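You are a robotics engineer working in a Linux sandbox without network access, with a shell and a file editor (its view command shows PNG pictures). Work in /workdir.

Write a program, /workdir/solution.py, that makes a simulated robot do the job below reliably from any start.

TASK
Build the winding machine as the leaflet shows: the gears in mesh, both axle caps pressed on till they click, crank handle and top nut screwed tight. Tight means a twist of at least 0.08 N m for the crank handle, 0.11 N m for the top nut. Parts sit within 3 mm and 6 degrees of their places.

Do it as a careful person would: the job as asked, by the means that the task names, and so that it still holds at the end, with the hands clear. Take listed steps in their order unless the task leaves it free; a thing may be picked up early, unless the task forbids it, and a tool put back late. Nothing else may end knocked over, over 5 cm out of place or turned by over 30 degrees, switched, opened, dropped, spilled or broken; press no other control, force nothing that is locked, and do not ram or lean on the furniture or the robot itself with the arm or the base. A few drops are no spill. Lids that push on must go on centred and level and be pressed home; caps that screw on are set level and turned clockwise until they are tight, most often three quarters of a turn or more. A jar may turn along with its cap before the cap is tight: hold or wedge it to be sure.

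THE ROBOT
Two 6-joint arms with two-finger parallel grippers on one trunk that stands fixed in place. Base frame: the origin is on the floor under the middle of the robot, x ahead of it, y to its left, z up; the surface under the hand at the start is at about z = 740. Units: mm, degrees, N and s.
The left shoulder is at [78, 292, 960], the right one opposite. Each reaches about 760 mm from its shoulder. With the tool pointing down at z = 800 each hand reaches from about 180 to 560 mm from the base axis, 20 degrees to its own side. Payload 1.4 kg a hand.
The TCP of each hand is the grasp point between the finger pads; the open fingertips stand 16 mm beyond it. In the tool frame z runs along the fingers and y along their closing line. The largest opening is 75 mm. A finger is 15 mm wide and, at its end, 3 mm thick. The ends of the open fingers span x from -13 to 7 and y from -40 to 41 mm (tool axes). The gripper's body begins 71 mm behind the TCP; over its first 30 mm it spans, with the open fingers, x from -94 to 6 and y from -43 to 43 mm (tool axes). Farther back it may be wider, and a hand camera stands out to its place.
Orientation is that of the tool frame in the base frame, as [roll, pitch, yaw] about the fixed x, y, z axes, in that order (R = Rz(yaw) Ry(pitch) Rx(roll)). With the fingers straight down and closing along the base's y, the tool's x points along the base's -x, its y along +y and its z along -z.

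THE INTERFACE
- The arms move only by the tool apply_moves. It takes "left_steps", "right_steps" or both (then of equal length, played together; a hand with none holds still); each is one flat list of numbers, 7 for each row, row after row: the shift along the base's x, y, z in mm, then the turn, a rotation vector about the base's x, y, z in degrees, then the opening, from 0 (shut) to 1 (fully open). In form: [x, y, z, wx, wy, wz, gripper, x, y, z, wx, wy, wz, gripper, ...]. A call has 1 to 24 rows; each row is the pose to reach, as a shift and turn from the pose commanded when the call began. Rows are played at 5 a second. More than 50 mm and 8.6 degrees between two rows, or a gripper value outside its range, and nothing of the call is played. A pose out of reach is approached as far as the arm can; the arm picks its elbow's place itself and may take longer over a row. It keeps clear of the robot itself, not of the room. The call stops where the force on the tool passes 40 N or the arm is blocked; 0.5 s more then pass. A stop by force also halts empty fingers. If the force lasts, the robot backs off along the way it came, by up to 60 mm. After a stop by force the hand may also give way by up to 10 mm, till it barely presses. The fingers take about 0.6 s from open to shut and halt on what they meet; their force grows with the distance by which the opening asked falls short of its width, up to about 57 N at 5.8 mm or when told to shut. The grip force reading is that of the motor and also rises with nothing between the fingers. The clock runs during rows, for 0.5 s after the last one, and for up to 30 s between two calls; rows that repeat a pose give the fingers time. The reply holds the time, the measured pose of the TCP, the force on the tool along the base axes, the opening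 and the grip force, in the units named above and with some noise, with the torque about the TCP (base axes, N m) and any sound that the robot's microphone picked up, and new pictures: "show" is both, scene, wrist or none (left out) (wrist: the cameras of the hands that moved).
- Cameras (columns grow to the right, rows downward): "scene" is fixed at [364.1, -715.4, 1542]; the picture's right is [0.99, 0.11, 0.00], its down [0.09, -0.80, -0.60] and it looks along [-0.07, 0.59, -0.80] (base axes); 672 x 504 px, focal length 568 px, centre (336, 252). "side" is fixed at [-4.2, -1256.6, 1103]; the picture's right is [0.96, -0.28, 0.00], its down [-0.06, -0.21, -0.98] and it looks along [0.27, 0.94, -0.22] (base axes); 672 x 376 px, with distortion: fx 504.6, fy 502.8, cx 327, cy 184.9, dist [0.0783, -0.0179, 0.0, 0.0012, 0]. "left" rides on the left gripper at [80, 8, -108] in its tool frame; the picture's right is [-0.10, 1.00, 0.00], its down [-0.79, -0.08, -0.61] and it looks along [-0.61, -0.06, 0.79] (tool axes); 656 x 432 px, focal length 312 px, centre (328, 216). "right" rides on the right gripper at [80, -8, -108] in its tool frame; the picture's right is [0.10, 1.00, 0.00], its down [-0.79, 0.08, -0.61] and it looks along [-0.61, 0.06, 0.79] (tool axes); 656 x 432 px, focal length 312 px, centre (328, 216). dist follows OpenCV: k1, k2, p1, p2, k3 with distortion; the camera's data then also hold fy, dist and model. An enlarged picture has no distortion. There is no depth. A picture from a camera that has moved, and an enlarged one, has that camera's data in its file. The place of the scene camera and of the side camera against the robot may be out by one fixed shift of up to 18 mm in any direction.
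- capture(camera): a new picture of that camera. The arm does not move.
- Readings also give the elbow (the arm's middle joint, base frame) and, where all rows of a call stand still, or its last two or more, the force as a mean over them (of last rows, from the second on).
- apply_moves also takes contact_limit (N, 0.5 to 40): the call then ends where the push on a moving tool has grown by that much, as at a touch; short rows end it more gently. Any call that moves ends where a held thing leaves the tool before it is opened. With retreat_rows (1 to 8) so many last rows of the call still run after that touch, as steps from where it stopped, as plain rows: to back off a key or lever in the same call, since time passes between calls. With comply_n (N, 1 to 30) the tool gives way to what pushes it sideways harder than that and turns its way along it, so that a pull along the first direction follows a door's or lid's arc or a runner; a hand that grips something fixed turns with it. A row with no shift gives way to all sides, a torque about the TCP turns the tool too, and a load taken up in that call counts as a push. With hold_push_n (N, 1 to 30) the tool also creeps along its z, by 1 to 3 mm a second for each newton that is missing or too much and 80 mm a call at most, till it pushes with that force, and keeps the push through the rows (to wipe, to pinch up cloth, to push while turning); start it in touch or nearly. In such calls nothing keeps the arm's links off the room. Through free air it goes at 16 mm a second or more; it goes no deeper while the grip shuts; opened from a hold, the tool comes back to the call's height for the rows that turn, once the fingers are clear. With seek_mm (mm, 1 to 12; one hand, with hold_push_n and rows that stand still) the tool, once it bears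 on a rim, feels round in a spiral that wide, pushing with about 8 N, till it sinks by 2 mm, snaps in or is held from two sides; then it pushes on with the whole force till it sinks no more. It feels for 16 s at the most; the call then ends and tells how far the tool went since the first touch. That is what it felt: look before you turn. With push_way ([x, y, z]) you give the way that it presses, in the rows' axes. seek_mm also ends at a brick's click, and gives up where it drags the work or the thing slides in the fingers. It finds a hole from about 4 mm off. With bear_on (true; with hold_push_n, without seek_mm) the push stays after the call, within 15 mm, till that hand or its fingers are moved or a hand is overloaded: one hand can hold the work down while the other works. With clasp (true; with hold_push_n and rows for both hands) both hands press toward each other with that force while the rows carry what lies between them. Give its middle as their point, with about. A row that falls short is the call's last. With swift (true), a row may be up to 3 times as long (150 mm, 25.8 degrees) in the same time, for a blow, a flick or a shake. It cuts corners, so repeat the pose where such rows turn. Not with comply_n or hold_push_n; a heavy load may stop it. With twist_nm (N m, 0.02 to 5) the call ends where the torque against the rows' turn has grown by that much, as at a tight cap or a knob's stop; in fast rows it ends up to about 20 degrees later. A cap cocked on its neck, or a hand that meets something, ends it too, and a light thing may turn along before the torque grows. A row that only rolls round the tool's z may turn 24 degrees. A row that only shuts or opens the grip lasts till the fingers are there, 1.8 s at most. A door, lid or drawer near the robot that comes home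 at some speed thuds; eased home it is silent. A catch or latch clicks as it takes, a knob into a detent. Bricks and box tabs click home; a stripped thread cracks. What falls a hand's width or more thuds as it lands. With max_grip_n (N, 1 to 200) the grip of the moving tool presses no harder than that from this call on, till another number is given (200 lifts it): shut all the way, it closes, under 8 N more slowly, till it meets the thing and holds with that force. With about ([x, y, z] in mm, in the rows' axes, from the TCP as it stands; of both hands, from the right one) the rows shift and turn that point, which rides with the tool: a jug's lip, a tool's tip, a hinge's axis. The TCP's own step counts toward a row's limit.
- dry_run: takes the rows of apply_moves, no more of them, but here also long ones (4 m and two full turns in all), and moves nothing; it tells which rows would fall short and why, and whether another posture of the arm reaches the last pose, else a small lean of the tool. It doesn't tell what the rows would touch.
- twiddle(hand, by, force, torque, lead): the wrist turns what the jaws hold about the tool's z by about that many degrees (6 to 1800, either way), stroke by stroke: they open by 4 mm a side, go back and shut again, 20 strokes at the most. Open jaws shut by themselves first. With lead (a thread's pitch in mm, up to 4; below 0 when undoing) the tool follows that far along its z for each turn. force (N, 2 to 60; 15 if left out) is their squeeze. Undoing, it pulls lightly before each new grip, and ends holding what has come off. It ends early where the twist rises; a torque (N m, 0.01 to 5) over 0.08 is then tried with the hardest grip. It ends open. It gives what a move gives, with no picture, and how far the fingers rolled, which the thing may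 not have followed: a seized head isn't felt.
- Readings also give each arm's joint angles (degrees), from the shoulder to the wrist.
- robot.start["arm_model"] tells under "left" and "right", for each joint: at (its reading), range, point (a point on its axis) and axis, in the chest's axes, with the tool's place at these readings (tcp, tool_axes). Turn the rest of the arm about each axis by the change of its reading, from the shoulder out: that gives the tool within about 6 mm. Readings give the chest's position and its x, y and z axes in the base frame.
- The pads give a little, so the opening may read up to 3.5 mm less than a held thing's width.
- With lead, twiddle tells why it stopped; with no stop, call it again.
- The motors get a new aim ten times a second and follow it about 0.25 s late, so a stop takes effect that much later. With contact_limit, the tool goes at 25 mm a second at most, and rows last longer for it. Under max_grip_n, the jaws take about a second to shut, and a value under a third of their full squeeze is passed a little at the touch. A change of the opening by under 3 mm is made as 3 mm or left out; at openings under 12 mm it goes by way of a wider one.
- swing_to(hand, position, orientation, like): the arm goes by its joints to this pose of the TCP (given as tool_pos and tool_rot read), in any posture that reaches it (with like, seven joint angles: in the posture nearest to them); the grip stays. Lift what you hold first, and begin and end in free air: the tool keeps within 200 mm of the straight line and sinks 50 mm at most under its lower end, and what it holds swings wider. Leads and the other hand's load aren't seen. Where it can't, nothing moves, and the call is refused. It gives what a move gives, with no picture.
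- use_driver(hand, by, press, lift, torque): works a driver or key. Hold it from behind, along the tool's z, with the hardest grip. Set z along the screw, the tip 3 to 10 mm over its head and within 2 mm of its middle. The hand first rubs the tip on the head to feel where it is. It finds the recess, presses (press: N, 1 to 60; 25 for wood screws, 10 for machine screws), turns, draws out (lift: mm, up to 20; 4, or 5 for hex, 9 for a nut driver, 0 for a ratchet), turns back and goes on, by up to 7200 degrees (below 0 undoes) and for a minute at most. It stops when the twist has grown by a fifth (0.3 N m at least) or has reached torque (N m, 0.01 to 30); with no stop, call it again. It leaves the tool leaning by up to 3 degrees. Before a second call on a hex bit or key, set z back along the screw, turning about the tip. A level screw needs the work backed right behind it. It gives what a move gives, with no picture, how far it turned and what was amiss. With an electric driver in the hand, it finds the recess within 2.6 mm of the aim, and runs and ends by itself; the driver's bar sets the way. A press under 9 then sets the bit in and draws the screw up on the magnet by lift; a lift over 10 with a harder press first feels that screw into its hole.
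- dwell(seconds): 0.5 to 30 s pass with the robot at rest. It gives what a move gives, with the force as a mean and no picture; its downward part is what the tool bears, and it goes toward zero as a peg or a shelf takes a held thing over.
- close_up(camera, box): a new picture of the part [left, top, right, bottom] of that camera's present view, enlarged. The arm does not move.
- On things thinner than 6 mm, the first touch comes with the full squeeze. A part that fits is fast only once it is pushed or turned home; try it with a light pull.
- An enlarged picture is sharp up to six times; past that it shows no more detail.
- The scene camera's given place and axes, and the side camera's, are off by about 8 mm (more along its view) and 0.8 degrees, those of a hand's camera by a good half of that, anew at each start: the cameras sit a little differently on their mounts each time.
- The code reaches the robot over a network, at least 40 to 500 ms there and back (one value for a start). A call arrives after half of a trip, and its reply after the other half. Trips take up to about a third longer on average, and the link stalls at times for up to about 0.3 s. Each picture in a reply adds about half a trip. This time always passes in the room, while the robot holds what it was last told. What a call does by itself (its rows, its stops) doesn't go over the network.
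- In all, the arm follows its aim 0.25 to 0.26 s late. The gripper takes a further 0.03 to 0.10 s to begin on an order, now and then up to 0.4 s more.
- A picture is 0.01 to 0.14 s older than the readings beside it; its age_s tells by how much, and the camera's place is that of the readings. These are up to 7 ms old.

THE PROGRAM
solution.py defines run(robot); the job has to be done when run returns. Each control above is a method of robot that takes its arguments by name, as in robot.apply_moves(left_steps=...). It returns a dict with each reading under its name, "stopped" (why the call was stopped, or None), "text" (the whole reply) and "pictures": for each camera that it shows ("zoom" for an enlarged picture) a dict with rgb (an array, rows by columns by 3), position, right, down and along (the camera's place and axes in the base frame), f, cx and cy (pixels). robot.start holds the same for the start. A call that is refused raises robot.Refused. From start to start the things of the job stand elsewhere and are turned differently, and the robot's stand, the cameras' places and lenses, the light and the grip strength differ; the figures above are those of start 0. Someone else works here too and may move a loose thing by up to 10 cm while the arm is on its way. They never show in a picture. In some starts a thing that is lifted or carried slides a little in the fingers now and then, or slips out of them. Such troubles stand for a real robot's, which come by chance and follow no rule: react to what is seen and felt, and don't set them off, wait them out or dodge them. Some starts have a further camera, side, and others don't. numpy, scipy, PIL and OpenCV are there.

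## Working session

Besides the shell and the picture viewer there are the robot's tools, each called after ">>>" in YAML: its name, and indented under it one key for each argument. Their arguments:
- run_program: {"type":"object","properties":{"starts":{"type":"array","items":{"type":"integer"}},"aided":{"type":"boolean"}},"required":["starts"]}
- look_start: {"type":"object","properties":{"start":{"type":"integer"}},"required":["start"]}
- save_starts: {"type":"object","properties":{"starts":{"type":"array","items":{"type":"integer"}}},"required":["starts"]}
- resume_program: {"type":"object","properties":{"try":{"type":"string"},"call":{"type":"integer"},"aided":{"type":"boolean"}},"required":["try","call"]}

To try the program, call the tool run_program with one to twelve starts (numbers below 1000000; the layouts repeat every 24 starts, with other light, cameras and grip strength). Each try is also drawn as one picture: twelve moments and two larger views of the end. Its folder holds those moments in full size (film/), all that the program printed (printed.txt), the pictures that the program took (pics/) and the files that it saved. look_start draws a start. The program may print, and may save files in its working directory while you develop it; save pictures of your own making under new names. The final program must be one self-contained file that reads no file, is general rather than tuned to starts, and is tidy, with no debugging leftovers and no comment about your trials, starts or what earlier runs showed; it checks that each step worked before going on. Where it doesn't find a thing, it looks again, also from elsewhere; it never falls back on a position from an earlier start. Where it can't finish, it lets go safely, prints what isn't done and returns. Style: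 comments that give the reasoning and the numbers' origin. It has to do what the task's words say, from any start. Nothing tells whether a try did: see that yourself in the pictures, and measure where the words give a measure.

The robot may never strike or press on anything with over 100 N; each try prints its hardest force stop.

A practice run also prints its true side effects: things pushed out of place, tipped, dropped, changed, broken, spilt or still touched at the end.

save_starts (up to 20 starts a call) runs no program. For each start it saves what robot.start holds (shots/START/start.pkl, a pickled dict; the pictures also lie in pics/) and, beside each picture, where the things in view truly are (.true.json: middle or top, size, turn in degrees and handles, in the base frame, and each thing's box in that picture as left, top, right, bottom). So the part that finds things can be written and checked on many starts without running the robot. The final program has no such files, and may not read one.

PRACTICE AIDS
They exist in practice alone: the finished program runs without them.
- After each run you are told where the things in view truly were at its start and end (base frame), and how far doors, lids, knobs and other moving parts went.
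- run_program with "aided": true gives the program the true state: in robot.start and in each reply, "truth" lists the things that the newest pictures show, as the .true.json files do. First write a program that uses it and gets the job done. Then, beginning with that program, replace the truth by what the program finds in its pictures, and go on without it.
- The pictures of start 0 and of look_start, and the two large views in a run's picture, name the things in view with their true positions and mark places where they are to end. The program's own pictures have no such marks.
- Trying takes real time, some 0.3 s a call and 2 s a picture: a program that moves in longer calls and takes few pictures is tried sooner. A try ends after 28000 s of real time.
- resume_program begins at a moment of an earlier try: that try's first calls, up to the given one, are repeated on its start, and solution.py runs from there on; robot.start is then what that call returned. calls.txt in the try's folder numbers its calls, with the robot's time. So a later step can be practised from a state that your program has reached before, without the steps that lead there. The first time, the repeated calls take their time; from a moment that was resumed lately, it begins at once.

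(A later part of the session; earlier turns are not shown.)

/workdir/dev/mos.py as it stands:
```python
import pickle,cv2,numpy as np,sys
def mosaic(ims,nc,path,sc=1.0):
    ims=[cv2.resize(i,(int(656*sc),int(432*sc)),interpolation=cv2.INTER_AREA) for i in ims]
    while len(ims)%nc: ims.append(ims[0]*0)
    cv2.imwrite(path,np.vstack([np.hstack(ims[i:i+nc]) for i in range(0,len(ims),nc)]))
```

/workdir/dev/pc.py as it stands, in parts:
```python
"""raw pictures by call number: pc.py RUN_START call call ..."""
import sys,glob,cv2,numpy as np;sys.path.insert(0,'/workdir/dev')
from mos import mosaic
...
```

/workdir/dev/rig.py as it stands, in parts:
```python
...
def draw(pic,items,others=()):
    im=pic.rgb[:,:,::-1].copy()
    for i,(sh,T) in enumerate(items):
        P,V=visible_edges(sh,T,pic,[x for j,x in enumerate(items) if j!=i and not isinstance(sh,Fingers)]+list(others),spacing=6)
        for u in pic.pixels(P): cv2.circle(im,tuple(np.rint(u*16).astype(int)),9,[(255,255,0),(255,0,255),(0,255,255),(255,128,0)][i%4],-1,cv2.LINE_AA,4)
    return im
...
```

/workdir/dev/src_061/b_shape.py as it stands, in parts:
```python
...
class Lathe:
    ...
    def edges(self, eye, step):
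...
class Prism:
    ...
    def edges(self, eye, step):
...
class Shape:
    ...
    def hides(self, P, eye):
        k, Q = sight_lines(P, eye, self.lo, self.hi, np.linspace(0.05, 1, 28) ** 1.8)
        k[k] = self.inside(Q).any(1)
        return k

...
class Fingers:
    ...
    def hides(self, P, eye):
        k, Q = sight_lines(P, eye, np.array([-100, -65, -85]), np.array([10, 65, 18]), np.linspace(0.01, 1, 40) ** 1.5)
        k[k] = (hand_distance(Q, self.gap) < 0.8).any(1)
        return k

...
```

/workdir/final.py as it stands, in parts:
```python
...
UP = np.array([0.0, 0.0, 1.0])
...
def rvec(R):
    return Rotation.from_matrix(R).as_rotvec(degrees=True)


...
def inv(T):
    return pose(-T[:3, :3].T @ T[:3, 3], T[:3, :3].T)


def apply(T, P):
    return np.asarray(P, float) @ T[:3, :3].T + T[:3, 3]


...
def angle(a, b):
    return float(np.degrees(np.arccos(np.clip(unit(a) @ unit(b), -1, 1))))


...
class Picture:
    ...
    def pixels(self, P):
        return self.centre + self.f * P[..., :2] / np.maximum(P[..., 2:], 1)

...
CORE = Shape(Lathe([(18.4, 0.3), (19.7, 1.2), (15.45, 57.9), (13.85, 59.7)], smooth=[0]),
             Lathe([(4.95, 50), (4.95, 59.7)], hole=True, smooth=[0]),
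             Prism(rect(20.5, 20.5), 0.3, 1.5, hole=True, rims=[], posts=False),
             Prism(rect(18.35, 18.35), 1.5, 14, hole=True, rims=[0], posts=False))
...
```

View /workdir/v/m.jpg

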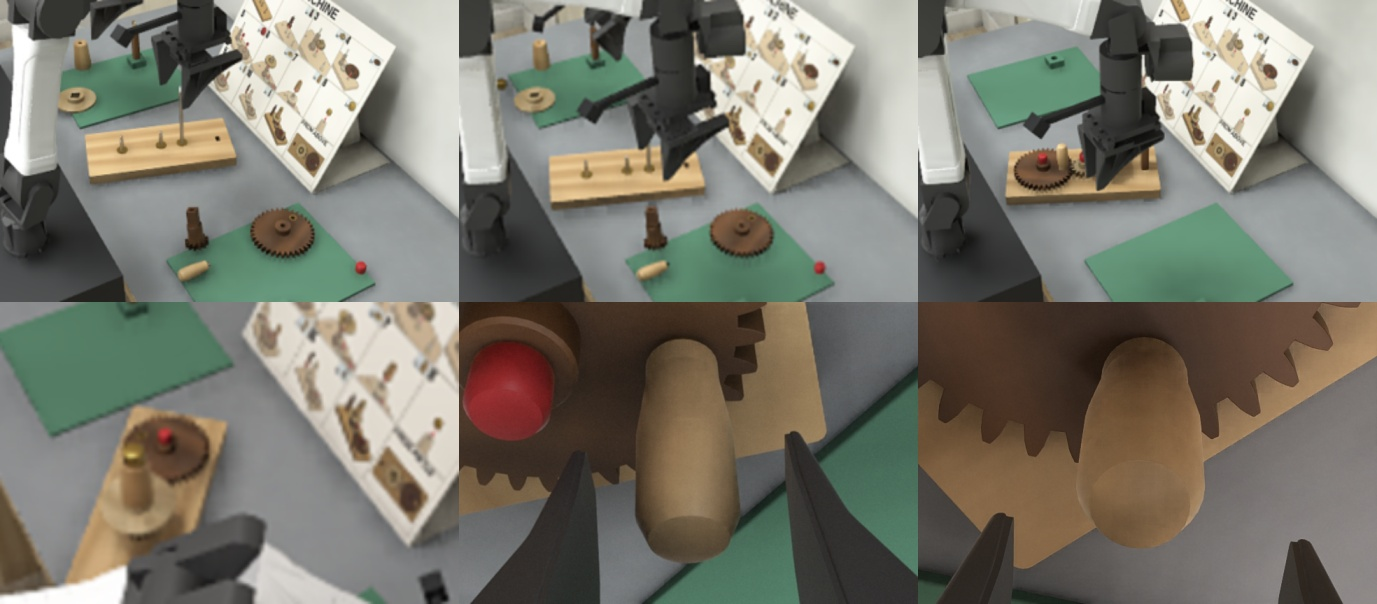

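```bash
cd /workdir; n=$(grep -n "TROUBLE 493" runs/059_start137/log.txt | cut -d: -f1); sed -n "$((n-62)),$((n+2))p" runs/059_start137/log.txt | grep -v " base  " | cut -c1-140; echo; n=$(grep -n "TROUBLE 619" runs/056_start108/log.txt | cut -d: -f1); sed -n "$((n-36)),$((n+2))p" runs/056_start108/log.txt | grep -v " base  " | cut -c1-140
```

```text
   454 l dle gear f832 sc 0.58 d [ 0.   0.2  0.1  0.1  0.1 -0.1] 0.1s
   456 l ing core f755 sc 0.57 0.57 d [ 0.6  0.4 -0.2  0.7 -0.9 -2.3] 0.3s
   457 r dle gear f632 sc 0.71 d [ 0.  -0.   0.  -0.1 -0.2 -0.1] 0.1s
   457 r ing core f632 sc 0.66 0.72 d [-0.   0.4 -0.7 -3.  -1.1  0. ] 0.2s
   458 l dle gear f831 sc 0.64 d [-0.   0.1  0.2  0.1  0.1 -0. ] 0.1s
   460 l ing core f758 sc 0.58 0.58 d [ 0.5 -0.2  0.1  0.7 -1.3 -2.7] 0.6s
   461 r dle gear f647 sc 0.71 d [ 0.  -0.   0.  -0.1 -0.2 -0.1] 0.1s
   461 r ing core f647 sc 0.59 0.73 d [ 0.3  0.9 -0.8 -3.1 -1.  -0.1] 0.2s
   462 l dle gear f828 sc 0.60 d [ 0.   0.1  0.2  0.1  0.  -0.1] 0.1s
   467 l ing core f756 sc 0.54 0.54 d [ 0.4 -0.3  0.1  0.7 -0.3 -3.5] 0.4s
   468 r dle gear f707 sc 0.75 d [ 0.1 -0.   0.  -0.1 -0.2  0. ] 0.1s
   468 r ing core f707 sc 0.68 0.74 d [-0.5  0.3 -1.9 -1.7 -0.8  0.4] 0.2s
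   469 l dle gear f799 sc 0.56 d [-0.   0.   0.3  0.  -0.2  0. ] 0.1s
 469 lower left 59.2 90.0 2.5 0.0 -> 56.86
 469 enter left 71.2 12.0 90.0 -> 
   471 l ing core f757 sc 0.55 0.54 d [ 0.7 -0.  -0.1 -0.1 -0.1 -1.8] 0.4s
   472 r dle gear f740 sc 0.71 d [ 0.1  0.   0.1 -0.1  0.2  0. ] 0.2s
   472 r ing core f740 sc 0.68 0.72 d [-0.1  0.3 -1.3  0.1 -0.2  0. ] 0.3s
   473 l dle gear f774 sc 0.57 d [ 0.1 -0.   0.2  0.  -0.2  0. ] 0.1s
 473 lower left 50.0 90.0 3.0 0.0 -> 48.58
   475 l ing core f774 sc 0.54 0.54 d [-0.2  0.  -0.2  0.2  0.  -0.4] 0.4s
   476 r dle gear f781 sc 0.74 d [ 0.1  0.   0.1 -0.1  0.3 -0. ] 0.2s
   476 r ing core f781 sc 0.68 0.74 d [-0.   0.9 -1.1 -3.  -1.1  0.2] 0.2s
   477 l dle gear f759 sc 0.53 d [-0.  -0.1  0.2 -0.  -0.1  0. ] 0.1s
 477 lower left 40.0 90.0 3.0 0.0 -> 40.14
   479 l ing core f757 sc 0.54 0.54 d [ 0.4 -0.1 -0.1  0.4 -0.  -3.1] 0.4s
   480 r dle gear f833 sc 0.72 d [ 0.   0.   0.1 -0.   0.1  0. ] 0.2s
   480 r ing core f833 sc 0.68 0.70 d [-0.3  0.4 -1.2  0.1 -0.2 -0.1] 0.3s
   481 l dle gear f752 sc 0.46 d [ 0.1 -0.1 -0.1 -0.  -0.2  0. ] 0.1s
 481 lower left 30.0 90.0 3.0 0.0 -> 29.60
   483 l ing core f773 sc 0.55 0.55 d [-0.1  0.  -0.2  0.  -0.1 -0.3] 0.4s
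   484 r dle gear f875 sc 0.72 d [ 0.1  0.   0.1  0.   0.1 -0. ] 0.2s
   484 r ing core f875 sc 0.66 0.70 d [ 0.2  0.1 -0.7  0.  -0.3  0.1] 0.3s
   485 l dle gear f730 sc 0.32 d [0. 0. 0. 0. 0. 0.] FAILED
 485 lower left 22.0 90.0 3.0 0.0 -> 21.72
   487 l ing core f778 sc 0.57 0.57 d [ 0.   0.  -0.1  0.   0.1 -0.1] 0.4s
   488 r dle gear f863 sc 0.74 d [ 0.   0.   0.  -0.   0.1 -0. ] 0.2s
   488 r ing core f863 sc 0.61 0.69 d [-0.1  0.5 -0.5 -2.8 -0.8 -0.2] 0.3s
   489 l dle gear f729 sc 0.37 d [0. 0. 0. 0. 0. 0.] FAILED
   491 l ing core f757 sc 0.56 0.57 d [ 0.4 -0.3  0.1  0.6 -5.2 -0.5] 0.5s
   492 r dle gear f907 sc 0.68 d [ 0.  -0.   0.  -0.   0.1  0. ] 0.1s
   492 r ing core f907 sc 0.63 0.66 d [-0.1  0.2 -0.2 -0.  -0.2 -0. ] 0.3s
   493 l dle gear f723 sc 0.13 d [0. 0. 0. 0. 0. 0.] FAILED
TROUBLE 493 the left arm is far off its aim ['build:129', 'put_core:117', 'enter:227', 'trim:235']
At the winding core: the left arm is far off its aim.
rose 5.150558098497754

   597 l dle gear f649 sc 0.66 d [ 0.  -0.2  0.1 -0.   0.5 -0.2] 0.1s
 597 lower left 50.0 90.0 3.0 0.0 -> 50.38
   599 l ing core f748 sc 0.62 0.42 d [ 0.4  0.2 -0.2  1.3  0.8 -3.2] 0.4s
   600 r dle gear f794 sc 0.70 d [-0.   0.   0.1  0.  -0.4  0. ] 0.2s
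   600 r ing core f794 sc 0.72 0.81 d [-0.3  0.6 -0.7 -3.7 -0.9 -0.4] 0.2s
   601 l dle gear f645 sc 0.65 d [-0.  -0.2  0.1 -0.   0.2 -0. ] 0.1s
 601 lower left 40.0 90.0 3.0 0.0 -> 41.69
   603 l ing core f748 sc 0.56 0.35 d [ 0.6  0.2 -0.1  1.4  1.2 -3.5] 0.4s
   604 r dle gear f833 sc 0.70 d [-0.1  0.   0.1  0.  -0.2 -0. ] 0.1s
   604 r ing core f833 sc 0.66 0.74 d [ 0.4 -0.2 -1.3 -3.5 -1.  -0.4] 0.2s
   605 l dle gear f633 sc 0.61 d [ 0.  -0.1  0.2  0.   0.3 -0.1] 0.1s
 605 lower left 27.0 90.0 3.0 0.0 -> 33.28
 608 rub 1.5 0.0 -> 
   609 l ing core f748 sc 0.56 0.37 d [ 0.5  0.2 -0.2  0.7  0.6 -3.3] 0.4s
   610 r dle gear f858 sc 0.72 d [ 0.   0.   0.1 -0.1  0.2 -0.1] 0.1s
   610 r ing core f858 sc 0.67 0.75 d [-0.4  0.2 -0.9 -3.4 -0.8 -0.5] 0.2s
   611 l dle gear f637 sc 0.58 d [ 0.  -0.1  0.2  0.  -0.1 -0.1] 0.1s
   613 l ing core f750 sc 0.56 0.37 d [ 0.4  0.1 -0.2  1.  -2.  -2.7] 0.4s
   614 r dle gear f863 sc 0.73 d [-0.   0.   0.1  0.1  0.1 -0.1] 0.1s
   614 r ing core f863 sc 0.66 0.75 d [ 0.1  0.3 -0.6 -2.7 -0.8 -0.3] 0.2s
   615 l dle gear f643 sc 0.59 d [ 0.  -0.   0.1  0.  -0.  -0.1] 0.1s
   617 l ing core f751 sc 0.54 0.38 d [ 0.3 -0.2 -0.   1.2 -7.4 -1. ] 0.4s
   618 r dle gear f866 sc 0.72 d [-0.   0.   0.   0.   0.  -0.1] 0.1s
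   618 r ing core f866 sc 0.63 0.75 d [ 0.3  0.4 -0.7 -3.3 -1.  -0. ] 0.2s
   619 l dle gear f627 sc 0.54 d [ 0.2 -0.1  0.2  0.  -0.1 -0.1] 0.1s
TROUBLE 619 the left arm is far off its aim ['build:129', 'put_core:117', 'enter:227', 'trim:235']
At the winding core: the left arm is far off its aim.
rose 5.3077089261639685
```

```bash
cd /workdir; sed -n 140,345p src/k_job.py
```

```text
        q = arm.q
        with contextlib.suppress(Stopped):
            for newtons in (10, 18, 24, 31):
                if not arm.clicked:
                    arm.push(q, point, newtons)
                    print('push', newtons, arm.reply[arm.hand + '_force'], arm.clicked)
        arm.sync(q)

    def put_cap(self, arm, seat):
        part = arm.held
        arm.clicked = self.other(arm).clicked = False
        self.bring(arm, seat, 35)
        self.hover(arm, seat, 18)
        self.ease(arm, seat, 8.5)
        arm.dip(self.offset(part, seat())[2] + 1, part.local[:3, 3])
        arm.grip(0)
        # A leaning hand would need its weak wrist for the push.
        if not arm.clicked and angle(arm.pose[:3, 2], -UP) < 28:
            self.snap(arm, part.local[:3, 3])
        self.leave(arm, seat, 35)

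    def press_cap(self, part, seat):
        """A cap that has not clicked in the fingers is pressed home with their shut tips."""
        tip, scene, found = np.array([1.0, 0, 15]), self.scene(part), []
        top = apply(part.pose, [0, 0, 13.6])
        Ts = np.array([tool(top, yaw, lean) @ pose(-tip) for yaw in YAWS for lean in (0, 12, 24)])
        for arm in self.arms.values():
            found.append((*Options(scene, arm, Ts, 0, (-3, 35), np.tile([0, 1, 3], 36)).best(), arm))
        _, T, arm = min(found, key=lambda f: f[0])
        if T is None:
            raise Trouble(f"no hand has room to press the {part.name}")
        T = inv(part.pose) @ T
        self.park(self.other(arm))
        self.go(arm, raised(part.pose @ T, 35))
        self.see_base(arm, part.mid)
        arm.grip(0)
        arm.line(arm.dipped(part.pose @ T, -4, tip), 7, tip)
        arm.trim(part.pose @ T, tip, 0.7)
        arm.dip(gap6(arm.pose, part.pose @ T, tip)[2] + 1.5, tip)
        self.snap(arm, tip)
        arm.rise(35)
        arm.grip(45)
        self.height(arm, part, seat, 0, 8)

    def fasten_cap(self, part, seat):
        if not any(arm.clicked for arm in self.arms.values()):
            self.press_cap(part, seat)
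        if any(arm.clicked for arm in self.arms.values()) and self.offset(part, seat())[2] < HOME:
            self.fast.add(part)

    # -- threads

    def lifts(self, arm):
        """A light pull: tells whether the held part comes up with it. A free hand rises by over half of the
        7 mm asked, a caught one by up to a third; in between, a second pull decides."""
        low = arm.pose[2, 3]
        for caught, free in ((1.8, 5), (6, 6)):
            arm.line(raised(arm.pose, 7), 3, free=False)
            print('rose', arm.pose[2, 3] - low)
            if arm.pose[2, 3] - low > free:
                return True
            if arm.pose[2, 3] - low < caught:
                break
        arm.line(raised(arm.pose, low - arm.pose[2, 3]), 3, free=False)
        return False

    def start_thread(self, arm, seat, height):
        """Sets the held part on its thread and turns it until a light pull no longer lifts it."""
        part = arm.held
        for _ in range(4):
            self.hover(arm, seat, height + 9)
            self.ease(arm, seat, height)
            start = raised(self.fitted(arm, seat()), self.offset(part, seat())[2] - 3)
            arm.turn(seat(), inv(seat()) @ start, 0, -40, free=False, relax=False)
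            if not self.lifts(arm):
                self.check(arm, seat())
                self.leave(arm, seat, 35)
                return
            arm.rise(10)
            arm.turn(seat(), inv(seat()) @ arm.pose, 0, 40)
        raise Trouble(f"the {part.name} does not take its thread")

    def put_nut(self, arm, seat):
        self.bring(arm, seat, 40)
        self.start_thread(arm, seat, 10.5)

    def see_gear(self, gear):
        """The gears may have turned since they were put on."""
        past = [self.things[name] for name in ("yarn plate", "winding core")] * (gear.shape is LARGE)
        for arm in sorted(self.arms.values(), key=lambda a: -gear.mid[1] * SIDE[a.hand]):
            self.park(self.other(arm))
            if self.view(arm, gear.mid, 260, -30 * SIDE[arm.hand], 0, past):
                self.see(arm, self.base, SHOVED)
                gear.loosen(spread(0, (0, 0, gear.shape.period / 3)))
                pic = self.zoom(arm, apply(gear.pose, gear.shape.corners))
                if self.measure(arm, pic, gear) and (gear.shape is not LARGE or self.find_insert(arm, pic, gear)):
                    return
        raise Trouble(f"the turn of the {gear.name} is not to be seen")

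    def put_handle(self, arm, seat):
        self.bring(arm, seat, 40)
        self.start_thread(arm, seat, 8)

    def surround(self, part):
        """Puts an open hand at the start of the best clockwise stroke that has room; gives arm, grasp and degrees."""
        part.local = pose(part.local[:3, 3])
        scene, grip, best = self.scene(part), GRIPS[part.shape][0], (0,)
        for lean in (0, 15, -15, 25, 35, -30):
            for arm in self.arms.values():
                options = grasp_options(scene, arm, part.shape, part.pose, grip, lean, (-6, 5, 35))
                for i, n in ((i, n) for i in range(36) for n in range(4, 17, 2)):
                    worth = n * (1 - abs(lean) / 70)
                    if worth > best[0]:
                        worth /= 1 + options.worst(i, range(-n, 1)) / 12
                    if worth > best[0]:
                        best = worth, arm, inv(part.pose) @ options.Ts[i], 10 * n
        if not best[0]:
            raise Trouble(f"no hand has room to turn the {part.name}")
        _, arm, G, span = best
        print('stroke', arm.hand, span, angle(G[:3, 2], -UP))
        self.park(self.other(arm))
        arm.grip(grip[1] + OPEN + 6)
        self.go(arm, raised(part.pose @ G, 35))
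        self.see_base(arm, part.mid)
        self.see(arm, part, 9 * TURNED)
        arm.line(raised(part.pose @ G, 12), about=PAD)
        self.see(arm, part, TURNED)
        arm.line(part.pose @ G, 5, PAD)
        return arm, G, span

    def tighten_nut(self, part, seat):
        """The nut runs 6.5 turns of 1 mm. Once it is home the pads slip on it, and squeezing with 35 N they
        slip at about 0.27 N m, over twice what is asked. So it is tight when further strokes don't lower it."""
        arm, G, span = self.surround(part)
        heights, back = [], int(np.ceil(400 / span))
        while self.turned[part] < 12 * 360:
            part.loosen(spread((0, 0, 0.8), 0))
            self.base.loosen(spread((0.5, 0.5, 0), (0, 0, 0.3)))
            self.see(arm, part, TURNED)
            heights.append(self.offset(part, seat())[2])
            print('turned', self.turned[part], f'{heights[-1]:.2f}', arm.reply[arm.hand + '_wrist_torque'])
            if (self.turned[part] > 7.5 * 360 and heights[-1] < HOME and len(heights) > back
                    and heights[-1 - back] - heights[-1] < 0.5):
                self.fast.add(part)
                break
            axis = pose(part.pose[:3, 3], self.base.pose[:3, :3])
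            arm.grip(0, 35)
            # The robot may stop the stroke where the pads slip.
            with contextlib.suppress(Stopped):
                arm.turn(axis, G, 0, -span, free=False)
            self.turned[part] += span
            arm.grip(arm.gap + OPEN + 2)
            arm.turn(axis, G, twist(inv(axis) @ arm.pose @ inv(G)), 0)
        arm.rise(35)

    def wind(self, arm, part, G, span):
        """One stroke on the handle; tells whether it was a whole one. The gear turns freely, so all the twist
        on the handle comes back as a sideways pull on the hand, with the crank as its lever. The wrist's bend
        shows that twist, less the 0.03 N m or more that its friction takes. The handle is tight at a shown
        0.1 N m, after 50 degrees at over 0.06 N m (the pads slip), when the hand is dragged by 20 mm (2.7 N),
        or when the base slides, which takes over 3 N."""
        axle, axis = self.on_base(LARGE_X, DECK), pose(part.pose[:3, 3], self.base.pose[:3, :3])
        before, end, peak, loaded, halted = axle()[:3, 3], 0, 0.0, 0, False
        arm.grip(0, 40)
        while end < span and not halted:
            # Near the thread's end the steps are short and the base is watched, so that it can't slide far.
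            careful = peak > 0.035 or self.tight_strokes
            step = min(10 if careful else 20, span - end)
            try:
                arm.turn(axis, G, -end, -end - step, free=False, relax=False)
            except Stopped:
                halted = True
            end, self.turned[part] = end + step, self.turned[part] + step
            pads = apply(arm.pose, PAD)
            torque = np.cross(arm.pull(axis @ spin(-end) @ G, PAD), pads - axle()[:3, 3])[2] / 1000
            peak, loaded = max(peak, torque), loaded + step * (torque > 0.06)
            drag = (pads - axis[:3, 3]) * [1, 1, 0]
            far = np.linalg.norm(drag)
            seen = not (careful or torque > 0.045) or self.look(arm, self.base, SHOVED, self.base_around(pads))
            slid = np.linalg.norm(axle()[:3, 3] - before) > 7 or (not seen and far > 12)
            print('wind', self.turned[part], f'{torque:.3f} {far:.1f} {slid}', arm.reply[arm.hand + '_wrist_torque'][2])
            if torque > 0.1 or loaded >= 50 or slid or far > 20:
                halted = True
                self.tight_strokes += self.turned[part] > 3.5 * 360 and peak > 0.045
        arm.send([arm.command(arm.q)])
        arm.grip(arm.gap + OPEN + 2)
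        part.local = inv(self.base.pose) @ pose(drag) @ axis
        return not halted

    def tighten_handle(self, part, _seat):
        """The handle runs four turns, and then two strokes have to find it tight; one has to do where the base
        has slid 30 of the 50 mm that it may. Where the gear has been taken along, the stroke is planned anew."""
        while self.turned[part] < 9 * 360 and part not in self.fast:
            arm, G, span = self.surround(part)
            planned = part.mid
            while self.turned[part] < 9 * 360:
                part.loosen(spread(1, 0))
                self.see(arm, part, TURNED)
                if not self.wind(arm, part, G, span) or np.linalg.norm((part.mid - planned)[:2]) > 5:
                    break
                arm.turn(part.pose, G, -span, 0)
            if self.tight_strokes >= (2 if np.linalg.norm(self.base.mid - self.origin) < 30 else 1):
                self.fast.add(part)
            arm.rise(45)
```

```bash
cd /workdir; sed -n 1,150p src/b_shape.py; cat > /tmp/a4.py <<'E'
import sys;sys.path.insert(0,'/workdir/dev')
from rig import *
for run,lo,hi in (('059_start137',430,495),('056_start108',570,620),('060_start116',430,505)):
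  L=pickle.load(open(f'/workdir/runs/{run}/log.pkl','rb'));print(run)
  for e in L:
    if e['name']=='winding core' and lo<e['n']<hi:
        T0,T=e['T0'],e['T'];eye=inv(T0)[:3,3]
        n=[int((~CORE.hides(np.vstack([p for p,_ in s.edges(eye,1.)]),eye)).sum()) if s.edges(eye,1.) else 0 for s in CORE.solids]
        d=rvec(T0[:3,:3].T@T[:3,:3])
        print(e['n'],e['hand'][0],'eye',np.round(eye),n,'d own axes',np.round(d,1),'tilt',round(angle(e['W'][:3,2],UP),1))
E
python3 /tmp/a4.py
```

```text
from a_math import *

# ---------------------------------------------------------------- solids and their visible edges


class Lathe:
    """A round solid, or a hole, from its (radius, height) profile; smooth lists rings without a crease."""

    def __init__(self, profile, at=(0, 0), hole=False, smooth=()):
        self.r, self.z = np.array(profile, float).T
        self.z = self.z + 1e-6 * np.arange(len(self.z))
        self.at, self.hole, self.smooth = np.array([*at, 0.0]), hole, smooth

    def inside(self, P, m):
        r, z = np.hypot(P[..., 0] - self.at[0], P[..., 1] - self.at[1]), P[..., 2]
        pick = np.minimum if m > 0 else np.maximum
        wall = pick(np.interp(z - m, self.z, self.r), np.interp(z + m, self.z, self.r))
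        return (r < wall - m) & (z > self.z[0] + m) & (z < self.z[-1] - m)

    def edges(self, eye, step):
        e = eye - self.at
        for i, (r, z) in enumerate(zip(self.r, self.z)):
            a = np.linspace(0, 2 * np.pi, int(np.clip(2 * np.pi * r / step, 16, 120)), endpoint=False)
            if i in self.smooth:
                # A ring without a crease shows only as an outline, where just one of its two faces is in view.
                out = e[0] * np.cos(a) + e[1] * np.sin(a) - r
                faces = [out * h > (e[2] - z) * dr for dr, h in zip(np.diff(self.r), np.diff(self.z))]
                a = a[faces[max(i - 1, 0)] != faces[min(i, len(faces) - 1)]]
            yield np.c_[r * np.cos(a), r * np.sin(a), z + 0 * a] + self.at, np.c_[-np.sin(a), np.cos(a), 0 * a]
        for r, z, dr, h in zip(self.r, self.z, np.diff(self.r), np.diff(self.z)):
            if h < max(1.4, 0.8 * step) or self.hole:
                continue
            # The outline of a cone is where the eye lies in its tangent plane.
            c = (r + dr / h * (e[2] - z)) / (np.hypot(e[0], e[1]) + 1e-6)
            if abs(c) < 0.97:
                n = int(np.clip(h / step, 1, 40))
                for a in np.arctan2(e[1], e[0]) + np.arccos(c) * np.array([1, -1]):
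                    out = np.array([np.cos(a), np.sin(a), 0])
                    line = out * dr + UP * h
                    yield (self.at + out * r + UP * z + (np.arange(n)[:, None] + 0.5) / n * line,
                           np.tile(unit(line), (n, 1)))


class Prism:
    """An upright solid, or a hole, whose outline is star-shaped about its middle."""

    def __init__(self, outline, z0, z1, at=(0, 0), hole=False, rims=(0, 1), posts=True):
        self.outline, self.z, self.at = np.array(outline, float), (z0, z1), np.array([*at, 0.0])
        self.hole, self.rims, self.posts = hole, rims, posts
        t = np.linspace(0, 1, 200, endpoint=False)[None, :, None]
        p = (self.outline[:, None] * (1 - t) + np.roll(self.outline, -1, 0)[:, None] * t).reshape(-1, 2)
        self.wall = np.interp(np.linspace(-np.pi, np.pi, 5761), np.arctan2(p[:, 1], p[:, 0]), np.hypot(*p.T),
                              period=2 * np.pi)

    def inside(self, P, m):
        x, y, z = P[..., 0] - self.at[0], P[..., 1] - self.at[1], P[..., 2]
        wall = self.wall[np.rint((np.arctan2(y, x) / np.pi + 1) * 2880).astype(int)]
        return (np.hypot(x, y) < wall - 2 * m) & (z > self.z[0] + m) & (z < self.z[1] - m)

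    def edges(self, eye, step):
        d = np.roll(self.outline, -1, 0) - self.outline
        length = np.hypot(*d.T)
        n = np.clip(np.round(length / step), 1, 60).astype(int)
        i = np.repeat(np.arange(len(n)), n)
        t = (np.arange(len(i)) - np.repeat(np.cumsum(n) - n, n) + 0.5) / n[i]
        for rim in self.rims:
            yield (np.c_[self.outline[i] + t[:, None] * d[i], self.z[rim] + 0 * t] + self.at,
                   np.c_[d[i] / length[i, None], 0 * t])
        if self.posts:
            k = int(np.clip((self.z[1] - self.z[0]) / step, 1, 30))
            z = self.z[0] + (np.arange(k) + 0.5) / k * (self.z[1] - self.z[0])
            P = np.c_[np.repeat(self.outline, k, 0), np.tile(z, len(d))] + self.at
            yield P, np.tile(UP, (len(P), 1))


class Bar:
    """An upright box whose edges are rounded: only its outline shows sharply."""
    hole = False

    def __init__(self, a, b, z0, z1, rounding):
        self.mid, self.rounding = UP * (z0 + z1) / 2, rounding
        self.half = np.array([a, b, z1 - z0]) / 2 - rounding

    def inside(self, P, m):
        return np.linalg.norm(np.maximum(np.abs(P - self.mid) - self.half, 0), axis=-1) < self.rounding - m

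    def edges(self, eye, step):
        axes = np.eye(3)
        for along, i, j in ((0, 1, 2), (1, 2, 0), (2, 0, 1)):
            n = int(np.clip(2 * self.half[along] / step, 1, 60))
            for a, b in ((1, 1), (1, -1), (-1, 1), (-1, -1)):
                corner = self.mid + (a * axes[i] + b * axes[j]) * self.half
                out = unit(np.cross(axes[along], eye - corner))
                if out[i] * a * out[j] * b > -0.05:
                    out = out * np.sign(out[i] * a + out[j] * b)
                    t = (2 * np.arange(n)[:, None] + 1) / n - 1
                    yield corner + out * self.rounding + t * axes[along] * self.half, np.tile(axes[along], (n, 1))


class Eyelet:
    """A wire ring that stands in the y-z plane."""
    hole = False

    def __init__(self, height, radius, wire):
        self.mid, self.radius, self.wire = UP * height, radius, wire

    def inside(self, P, m):
        return np.hypot(np.hypot(P[..., 1], P[..., 2] - self.mid[2]) - self.radius, P[..., 0]) < self.wire - m

    def edges(self, eye, step):
        a = np.linspace(0, 2 * np.pi, int(np.clip(2 * np.pi * self.radius / step, 12, 60)), endpoint=False)
        P = self.mid + self.radius * np.c_[0 * a, np.cos(a), np.sin(a)]
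        along = np.c_[0 * a, -np.sin(a), np.cos(a)]
        side = np.cross(along, eye - P)
        side *= self.wire / (np.linalg.norm(side, axis=1)[:, None] + 1e-9)
        yield P + side, along
        yield P - side, along


def sight_lines(P, eye, lo, hi, steps):
    """Which lines from the points to the eye cross a box, and points along them inside it."""
    d = eye - P
    with np.errstate(divide="ignore", invalid="ignore"):
        a, b = (lo - P) / d, (hi - P) / d
    t0 = np.maximum(np.nanmax(np.minimum(a, b), 1), 0)
    t1 = np.minimum(np.nanmin(np.maximum(a, b), 1), 1)
    k = t1 > t0
    return k, P[k, None] + (t0[k, None] + (t1 - t0)[k, None] * steps)[..., None] * d[k, None]


class Shape:
    """Solids and holes about one axis. It looks the same after a turn by period (0: after any turn)."""

    def __init__(self, *solids, period=0):
        self.solids, self.period = solids, period
        self.corners = np.vstack([p for s in solids for eye in np.eye(3)[:2] * 1e3 for p, _ in s.edges(eye, 6)])
        self.lo, self.hi = self.corners.min(0), self.corners.max(0)
        self.mid = np.array([0, 0, (self.lo[2] + self.hi[2]) / 2])
        self.radius = np.linalg.norm(self.corners - self.mid, axis=1).max()
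        self._skin = None

    def inside(self, P, m=0.12):
        out = np.all((P > self.lo - 1) & (P < self.hi + 1), -1)
        Q = P[out]
        hit = np.zeros(len(Q), bool)
        for s in self.solids:
            hit = hit & ~s.inside(Q, -m) if s.hole else hit | s.inside(Q, m)
        out[out] = hit
        return out

059_start137Traceback (most recent call last):
  File "/tmp/a4.py", line 8, in <module>
    n=[int((~CORE.hides(np.vstack([p for p,_ in s.edges(eye,1.)]),eye)).sum()) if s.edges(eye,1.) else 0 for s in CORE.solids]
                        ~~~~~~~~~^^^^^^^^^^^^^^^^^^^^^^^^^^^^^^^^
    return _nx.concatenate(arrs, 0, dtype=dtype, casting=casting)
           ~~~~~~~~~~~~~~~^^^^^^^^^^^^^^^^^^^^^^^^^^^^^^^^^^^^^^^
ValueError: need at least one array to concatenate
```

```bash
cd /workdir; sed -i "s/if s.edges(eye,1.) else 0/if list(s.edges(eye,1.)) else 0/" /tmp/a4.py; python3 /tmp/a4.py
```

```text
059_start137
432 l eye [-103.  -75.  115.] [293, 31, 0, 0] d own axes [ 0.   0.  -0.2] tilt 0.6
438 l eye [-102.  -75.  113.] [292, 31, 0, 0] d own axes [ 0.7  0.5 -0. ] tilt 1.8
440 l eye [-103.  -74.  113.] [292, 31, 0, 0] d own axes [-0.1 -0.   0. ] tilt 50.7
443 r eye [ -96.  -31. -198.] [242, 0, 0, 72] d own axes [-0.2 -0.  14.5] tilt 50.9
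448 l eye [-83.  96. 113.] [292, 31, 0, 0] d own axes [ 0.1 -0.   0.1] tilt 0.4
452 l eye [-83.  96. 113.] [292, 31, 0, 0] d own axes [ 0. -0.  0.] tilt 0.2
453 r eye [-239. -146.   75.] [284, 31, 0, 0] d own axes [ 1.  -2.6 -0.7] tilt 2.8
456 l eye [-80.  97. 115.] [293, 31, 0, 0] d own axes [-1.1  2.3  0. ] tilt 2.2
457 r eye [-243. -145.   74.] [285, 31, 0, 0] d own axes [ 1.6 -2.7 -0.8] tilt 1.3
460 l eye [-81.  97. 114.] [293, 31, 0, 0] d own axes [-1.5  2.7 -0.2] tilt 3.0
461 r eye [-242. -148.   74.] [284, 31, 0, 0] d own axes [ 1.6 -2.7 -0.8] tilt 0.2
467 l eye [-82.  96. 114.] [292, 31, 0, 0] d own axes [-1.7  2.9  1.1] tilt 3.1
468 r eye [-246. -144.   90.] [287, 31, 0, 0] d own axes [ 1.2 -1.3 -0.6] tilt 1.4
471 l eye [-84.  96. 113.] [292, 31, 0, 0] d own axes [-1.2  1.2  0.6] tilt 1.6
472 r eye [-242. -146.  106.] [289, 31, 0, 0] d own axes [-0.   0.1 -0.2] tilt 1.7
475 l eye [-85.  95. 113.] [292, 31, 0, 0] d own axes [-0.1  0.5  0.2] tilt 0.2
476 r eye [-238. -146.  122.] [290, 31, 0, 0] d own axes [ 1.8 -2.6 -0.8] tilt 3.1
479 l eye [-82.  97. 113.] [292, 31, 0, 0] d own axes [-1.6  2.4  1.2] tilt 2.2
480 r eye [-245. -143.  122.] [290, 31, 0, 0] d own axes [-0.1  0.1 -0.2] tilt 2.3
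483 l eye [-84.  96. 113.] [292, 31, 0, 0] d own axes [-0.2  0.2  0.1] tilt 0.2
484 r eye [-238. -146.  140.] [294, 31, 0, 0] d own axes [ 0.   0.  -0.3] tilt 0.1
487 l eye [-84.  96. 112.] [292, 31, 0, 0] d own axes [-0.   0.   0.1] tilt 0.4
488 r eye [-237. -146.  140.] [294, 31, 0, 0] d own axes [ 1.3 -2.6 -0.6] tilt 3.3
491 l eye [-81.  97. 113.] [293, 31, 0, 0] d own axes [-1.2  2.2 -4.6] tilt 1.3
492 r eye [-228. -167.  139.] [292, 31, 0, 0] d own axes [ 0.  -0.  -0.2] tilt 1.3
056_start108
572 l eye [119. -68.  89.] [287, 31, 0, 0] d own axes [ 0.5 -0.4  0.1] tilt 1.0
576 l eye [120. -67.  89.] [287, 31, 0, 0] d own axes [ 0.1 -0.1  0. ] tilt 0.4
577 r eye [207. 189.  70.] [286, 31, 0, 0] d own axes [-1.2  2.2 -0.6] tilt 2.5
580 l eye [119. -68.  93.] [287, 31, 0, 0] d own axes [ 2.1 -2.6 -0.1] tilt 3.0
581 r eye [205. 193.  68.] [284, 31, 0, 0] d own axes [-2.2  2.4 -0.8] tilt 0.5
584 l eye [120. -66.  92.] [287, 31, 0, 0] d own axes [ 1.7 -2.1 -0.9] tilt 2.3
585 r eye [203. 198.  77.] [286, 31, 0, 0] d own axes [-1.9  2.3 -0.7] tilt 0.8
591 l eye [121. -63.  92.] [287, 31, 0, 0] d own axes [ 1.7 -2.5  1. ] tilt 2.6
592 r eye [210. 193.  90.] [288, 31, 0, 0] d own axes [-1.5  2.5 -0.6] tilt 0.3
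595 l eye [121. -64.  93.] [288, 31, 0, 0] d own axes [ 2.1 -2.6  1.4] tilt 3.0
596 r eye [207. 194.  97.] [287, 31, 0, 0] d own axes [-2.   2.6 -0.7] tilt 0.3
599 l eye [120. -66.  93.] [286, 31, 0, 0] d own axes [ 2.  -2.5  1.6] tilt 2.8
600 r eye [206. 195. 107.] [288, 31, 0, 0] d own axes [-2.4  3.  -0.6] tilt 1.0
603 l eye [118. -68.  93.] [287, 31, 0, 0] d own axes [ 2.1 -2.7  2. ] tilt 2.7
604 r eye [209. 196. 115.] [290, 31, 0, 0] d own axes [-2.3  2.8 -0.7] tilt 1.1
609 l eye [116. -71.  93.] [287, 31, 0, 0] d own axes [ 2.3 -2.1  1.5] tilt 1.9
610 r eye [207. 193. 124.] [290, 31, 0, 0] d own axes [-2.1  2.8 -0.5] tilt 1.9
613 l eye [114. -73.  95.] [288, 31, 0, 0] d own axes [ 2.2 -2.5 -1.2] tilt 2.1
614 r eye [195. 207. 124.] [290, 31, 0, 0] d own axes [-1.9  2.1 -0.6] tilt 1.2
617 l eye [117. -69.  94.] [288, 31, 0, 0] d own axes [ 1.9 -2.5 -6.8] tilt 2.1
618 r eye [173. 226. 125.] [291, 31, 0, 0] d own axes [-2.7  2.  -0.8] tilt 1.7
060_start116
432 l eye [-17. 143.  63.] [280, 31, 0, 0] d own axes [0.7 0.3 0.1] tilt 55.6
435 r eye [  17.   95. -202.] [242, 0, 0, 72] d own axes [-0.7 -0.3 -8.5] tilt 55.0
440 l eye [-12. 145.  63.] [281, 31, 0, 0] d own axes [-0.1 -0.2  0.1] tilt 0.9
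444 l eye [-12. 144.  64.] [281, 31, 0, 0] d own axes [-0.  -0.1  0. ] tilt 0.6
445 r eye [-232. -162.   84.] [286, 31, 0, 0] d own axes [-0.1 -1.2 -0.4] tilt 1.0
448 l eye [-12. 147.  64.] [281, 31, 0, 0] d own axes [-0.1  0.1 -0. ] tilt 0.3
449 r eye [-232. -162.   88.] [286, 31, 0, 0] d own axes [-0.  -0.  -0.1] tilt 0.2
452 l eye [-13. 146.  64.] [281, 31, 0, 0] d own axes [ 0.  0. -0.] tilt 0.4
453 r eye [-229. -164.   91.] [287, 31, 0, 0] d own axes [-0. -0.  0.] tilt 0.3
461 l eye [-13. 146.  64.] [281, 31, 0, 0] d own axes [0.1 0.3 0.1] tilt 0.5
462 r eye [-231. -163.  107.] [289, 31, 0, 0] d own axes [-0.1 -0.  -0.2] tilt 0.5
465 l eye [-13. 146.  64.] [281, 31, 0, 0] d own axes [0.1 0.1 0. ] tilt 0.1
466 r eye [-232. -163.  119.] [290, 31, 0, 0] d own axes [-0.1 -0.1 -0.2] tilt 0.0
469 l eye [-13. 146.  64.] [281, 31, 0, 0] d own axes [1.2 0.5 0.2] tilt 0.7
470 r eye [-234. -157.  123.] [290, 31, 0, 0] d own axes [ 2.   0.  -0.3] tilt 2.6
475 l eye [-12. 147.  55.] [237, 0, 0, 0] d own axes [ 1.5 -0.1 -0.2] tilt 6.1
476 r eye [-234. -151.  153.] [294, 31, 0, 0] d own axes [-8.4 -1.1 -0.1] tilt 2.4
479 l eye [-12. 145.  73.] [283, 31, 0, 0] d own axes [-0.   0.7  0.2] tilt 0.7
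480 r eye [-232. -163.  137.] [291, 31, 0, 0] d own axes [-0.1 -0.1 -0.2] tilt 0.6
483 l eye [-12. 145.  73.] [283, 31, 0, 0] d own axes [0.1 0.1 0. ] tilt 0.1
484 r eye [-230. -162.  147.] [293, 31, 0, 0] d own axes [-0.1 -0.2 -0.2] tilt 0.1
487 l eye [-12. 145.  73.] [283, 31, 0, 0] d own axes [ 0.  0. -0.] tilt 0.1
488 r eye [-230. -163.  148.] [293, 31, 0, 0] d own axes [-0.1 -0.1 -0. ] tilt 0.2
491 l eye [-12. 145.  73.] [283, 31, 0, 0] d own axes [0. 0. 0.] tilt 0.1
492 r eye [-229. -163.  156.] [293, 31, 0, 0] d own axes [ 0. -0. -0.] tilt 0.2
497 l eye [-12. 145.  73.] [283, 31, 0, 0] d own axes [0.  0.1 0. ] tilt 0.0
498 r eye [-229. -163.  164.] [295, 31, 0, 0] d own axes [-0.  -0.1 -0.2] tilt 0.1
501 l eye [-12. 145.  73.] [283, 31, 0, 0] d own axes [ 0.1 -0.1 -0. ] tilt 0.3
502 r eye [-228. -164.  169.] [295, 31, 0, 0] d own axes [-0.  -0.1 -0.1] tilt 0.4
```

```bash
cd /workdir; cat > /tmp/a5.py <<'E'
import sys;sys.path.insert(0,'/workdir/dev')
from rig import *
from mos import mosaic
ims=[]
for run,ns in (('059_start137',(453,476)),('056_start108',(600,))):
  L=pickle.load(open(f'/workdir/runs/{run}/log.pkl','rb'))
  for e in L:
    if e['name']=='winding core' and e['n'] in ns:
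        pic=Picture(dict(rgb=cv2.imdecode(e['jpg'],1),f=e['f'],cx=e['c'][0]+.5,cy=e['c'][1]+.5))
        u=pic.pixels(apply(e['T'],CORE.corners));c=(u.min(0)+u.max(0))/2;k=2.6
        big=cv2.warpAffine(pic.rgb,np.array([[k,0,230-k*c[0]],[0,k,300-k*c[1]]]),(460,600),flags=cv2.INTER_CUBIC)
        p2=Picture(dict(rgb=big,f=pic.f*k,cx=(pic.centre[0]-c[0])*k+230+.5,cy=(pic.centre[1]-c[1])*k+300+.5))
        for T in e['T0'],e['T']: ims.append(draw(p2,[(CORE,T)])[::-1,::-1].copy())
cv2.imwrite('/workdir/v/m.jpg',cv2.resize(np.vstack([np.hstack(ims[0::2]),np.hstack(ims[1::2])]),None,fx=.9,fy=.9))
E
python3 /tmp/a5.py
```

```text
(no output)
```

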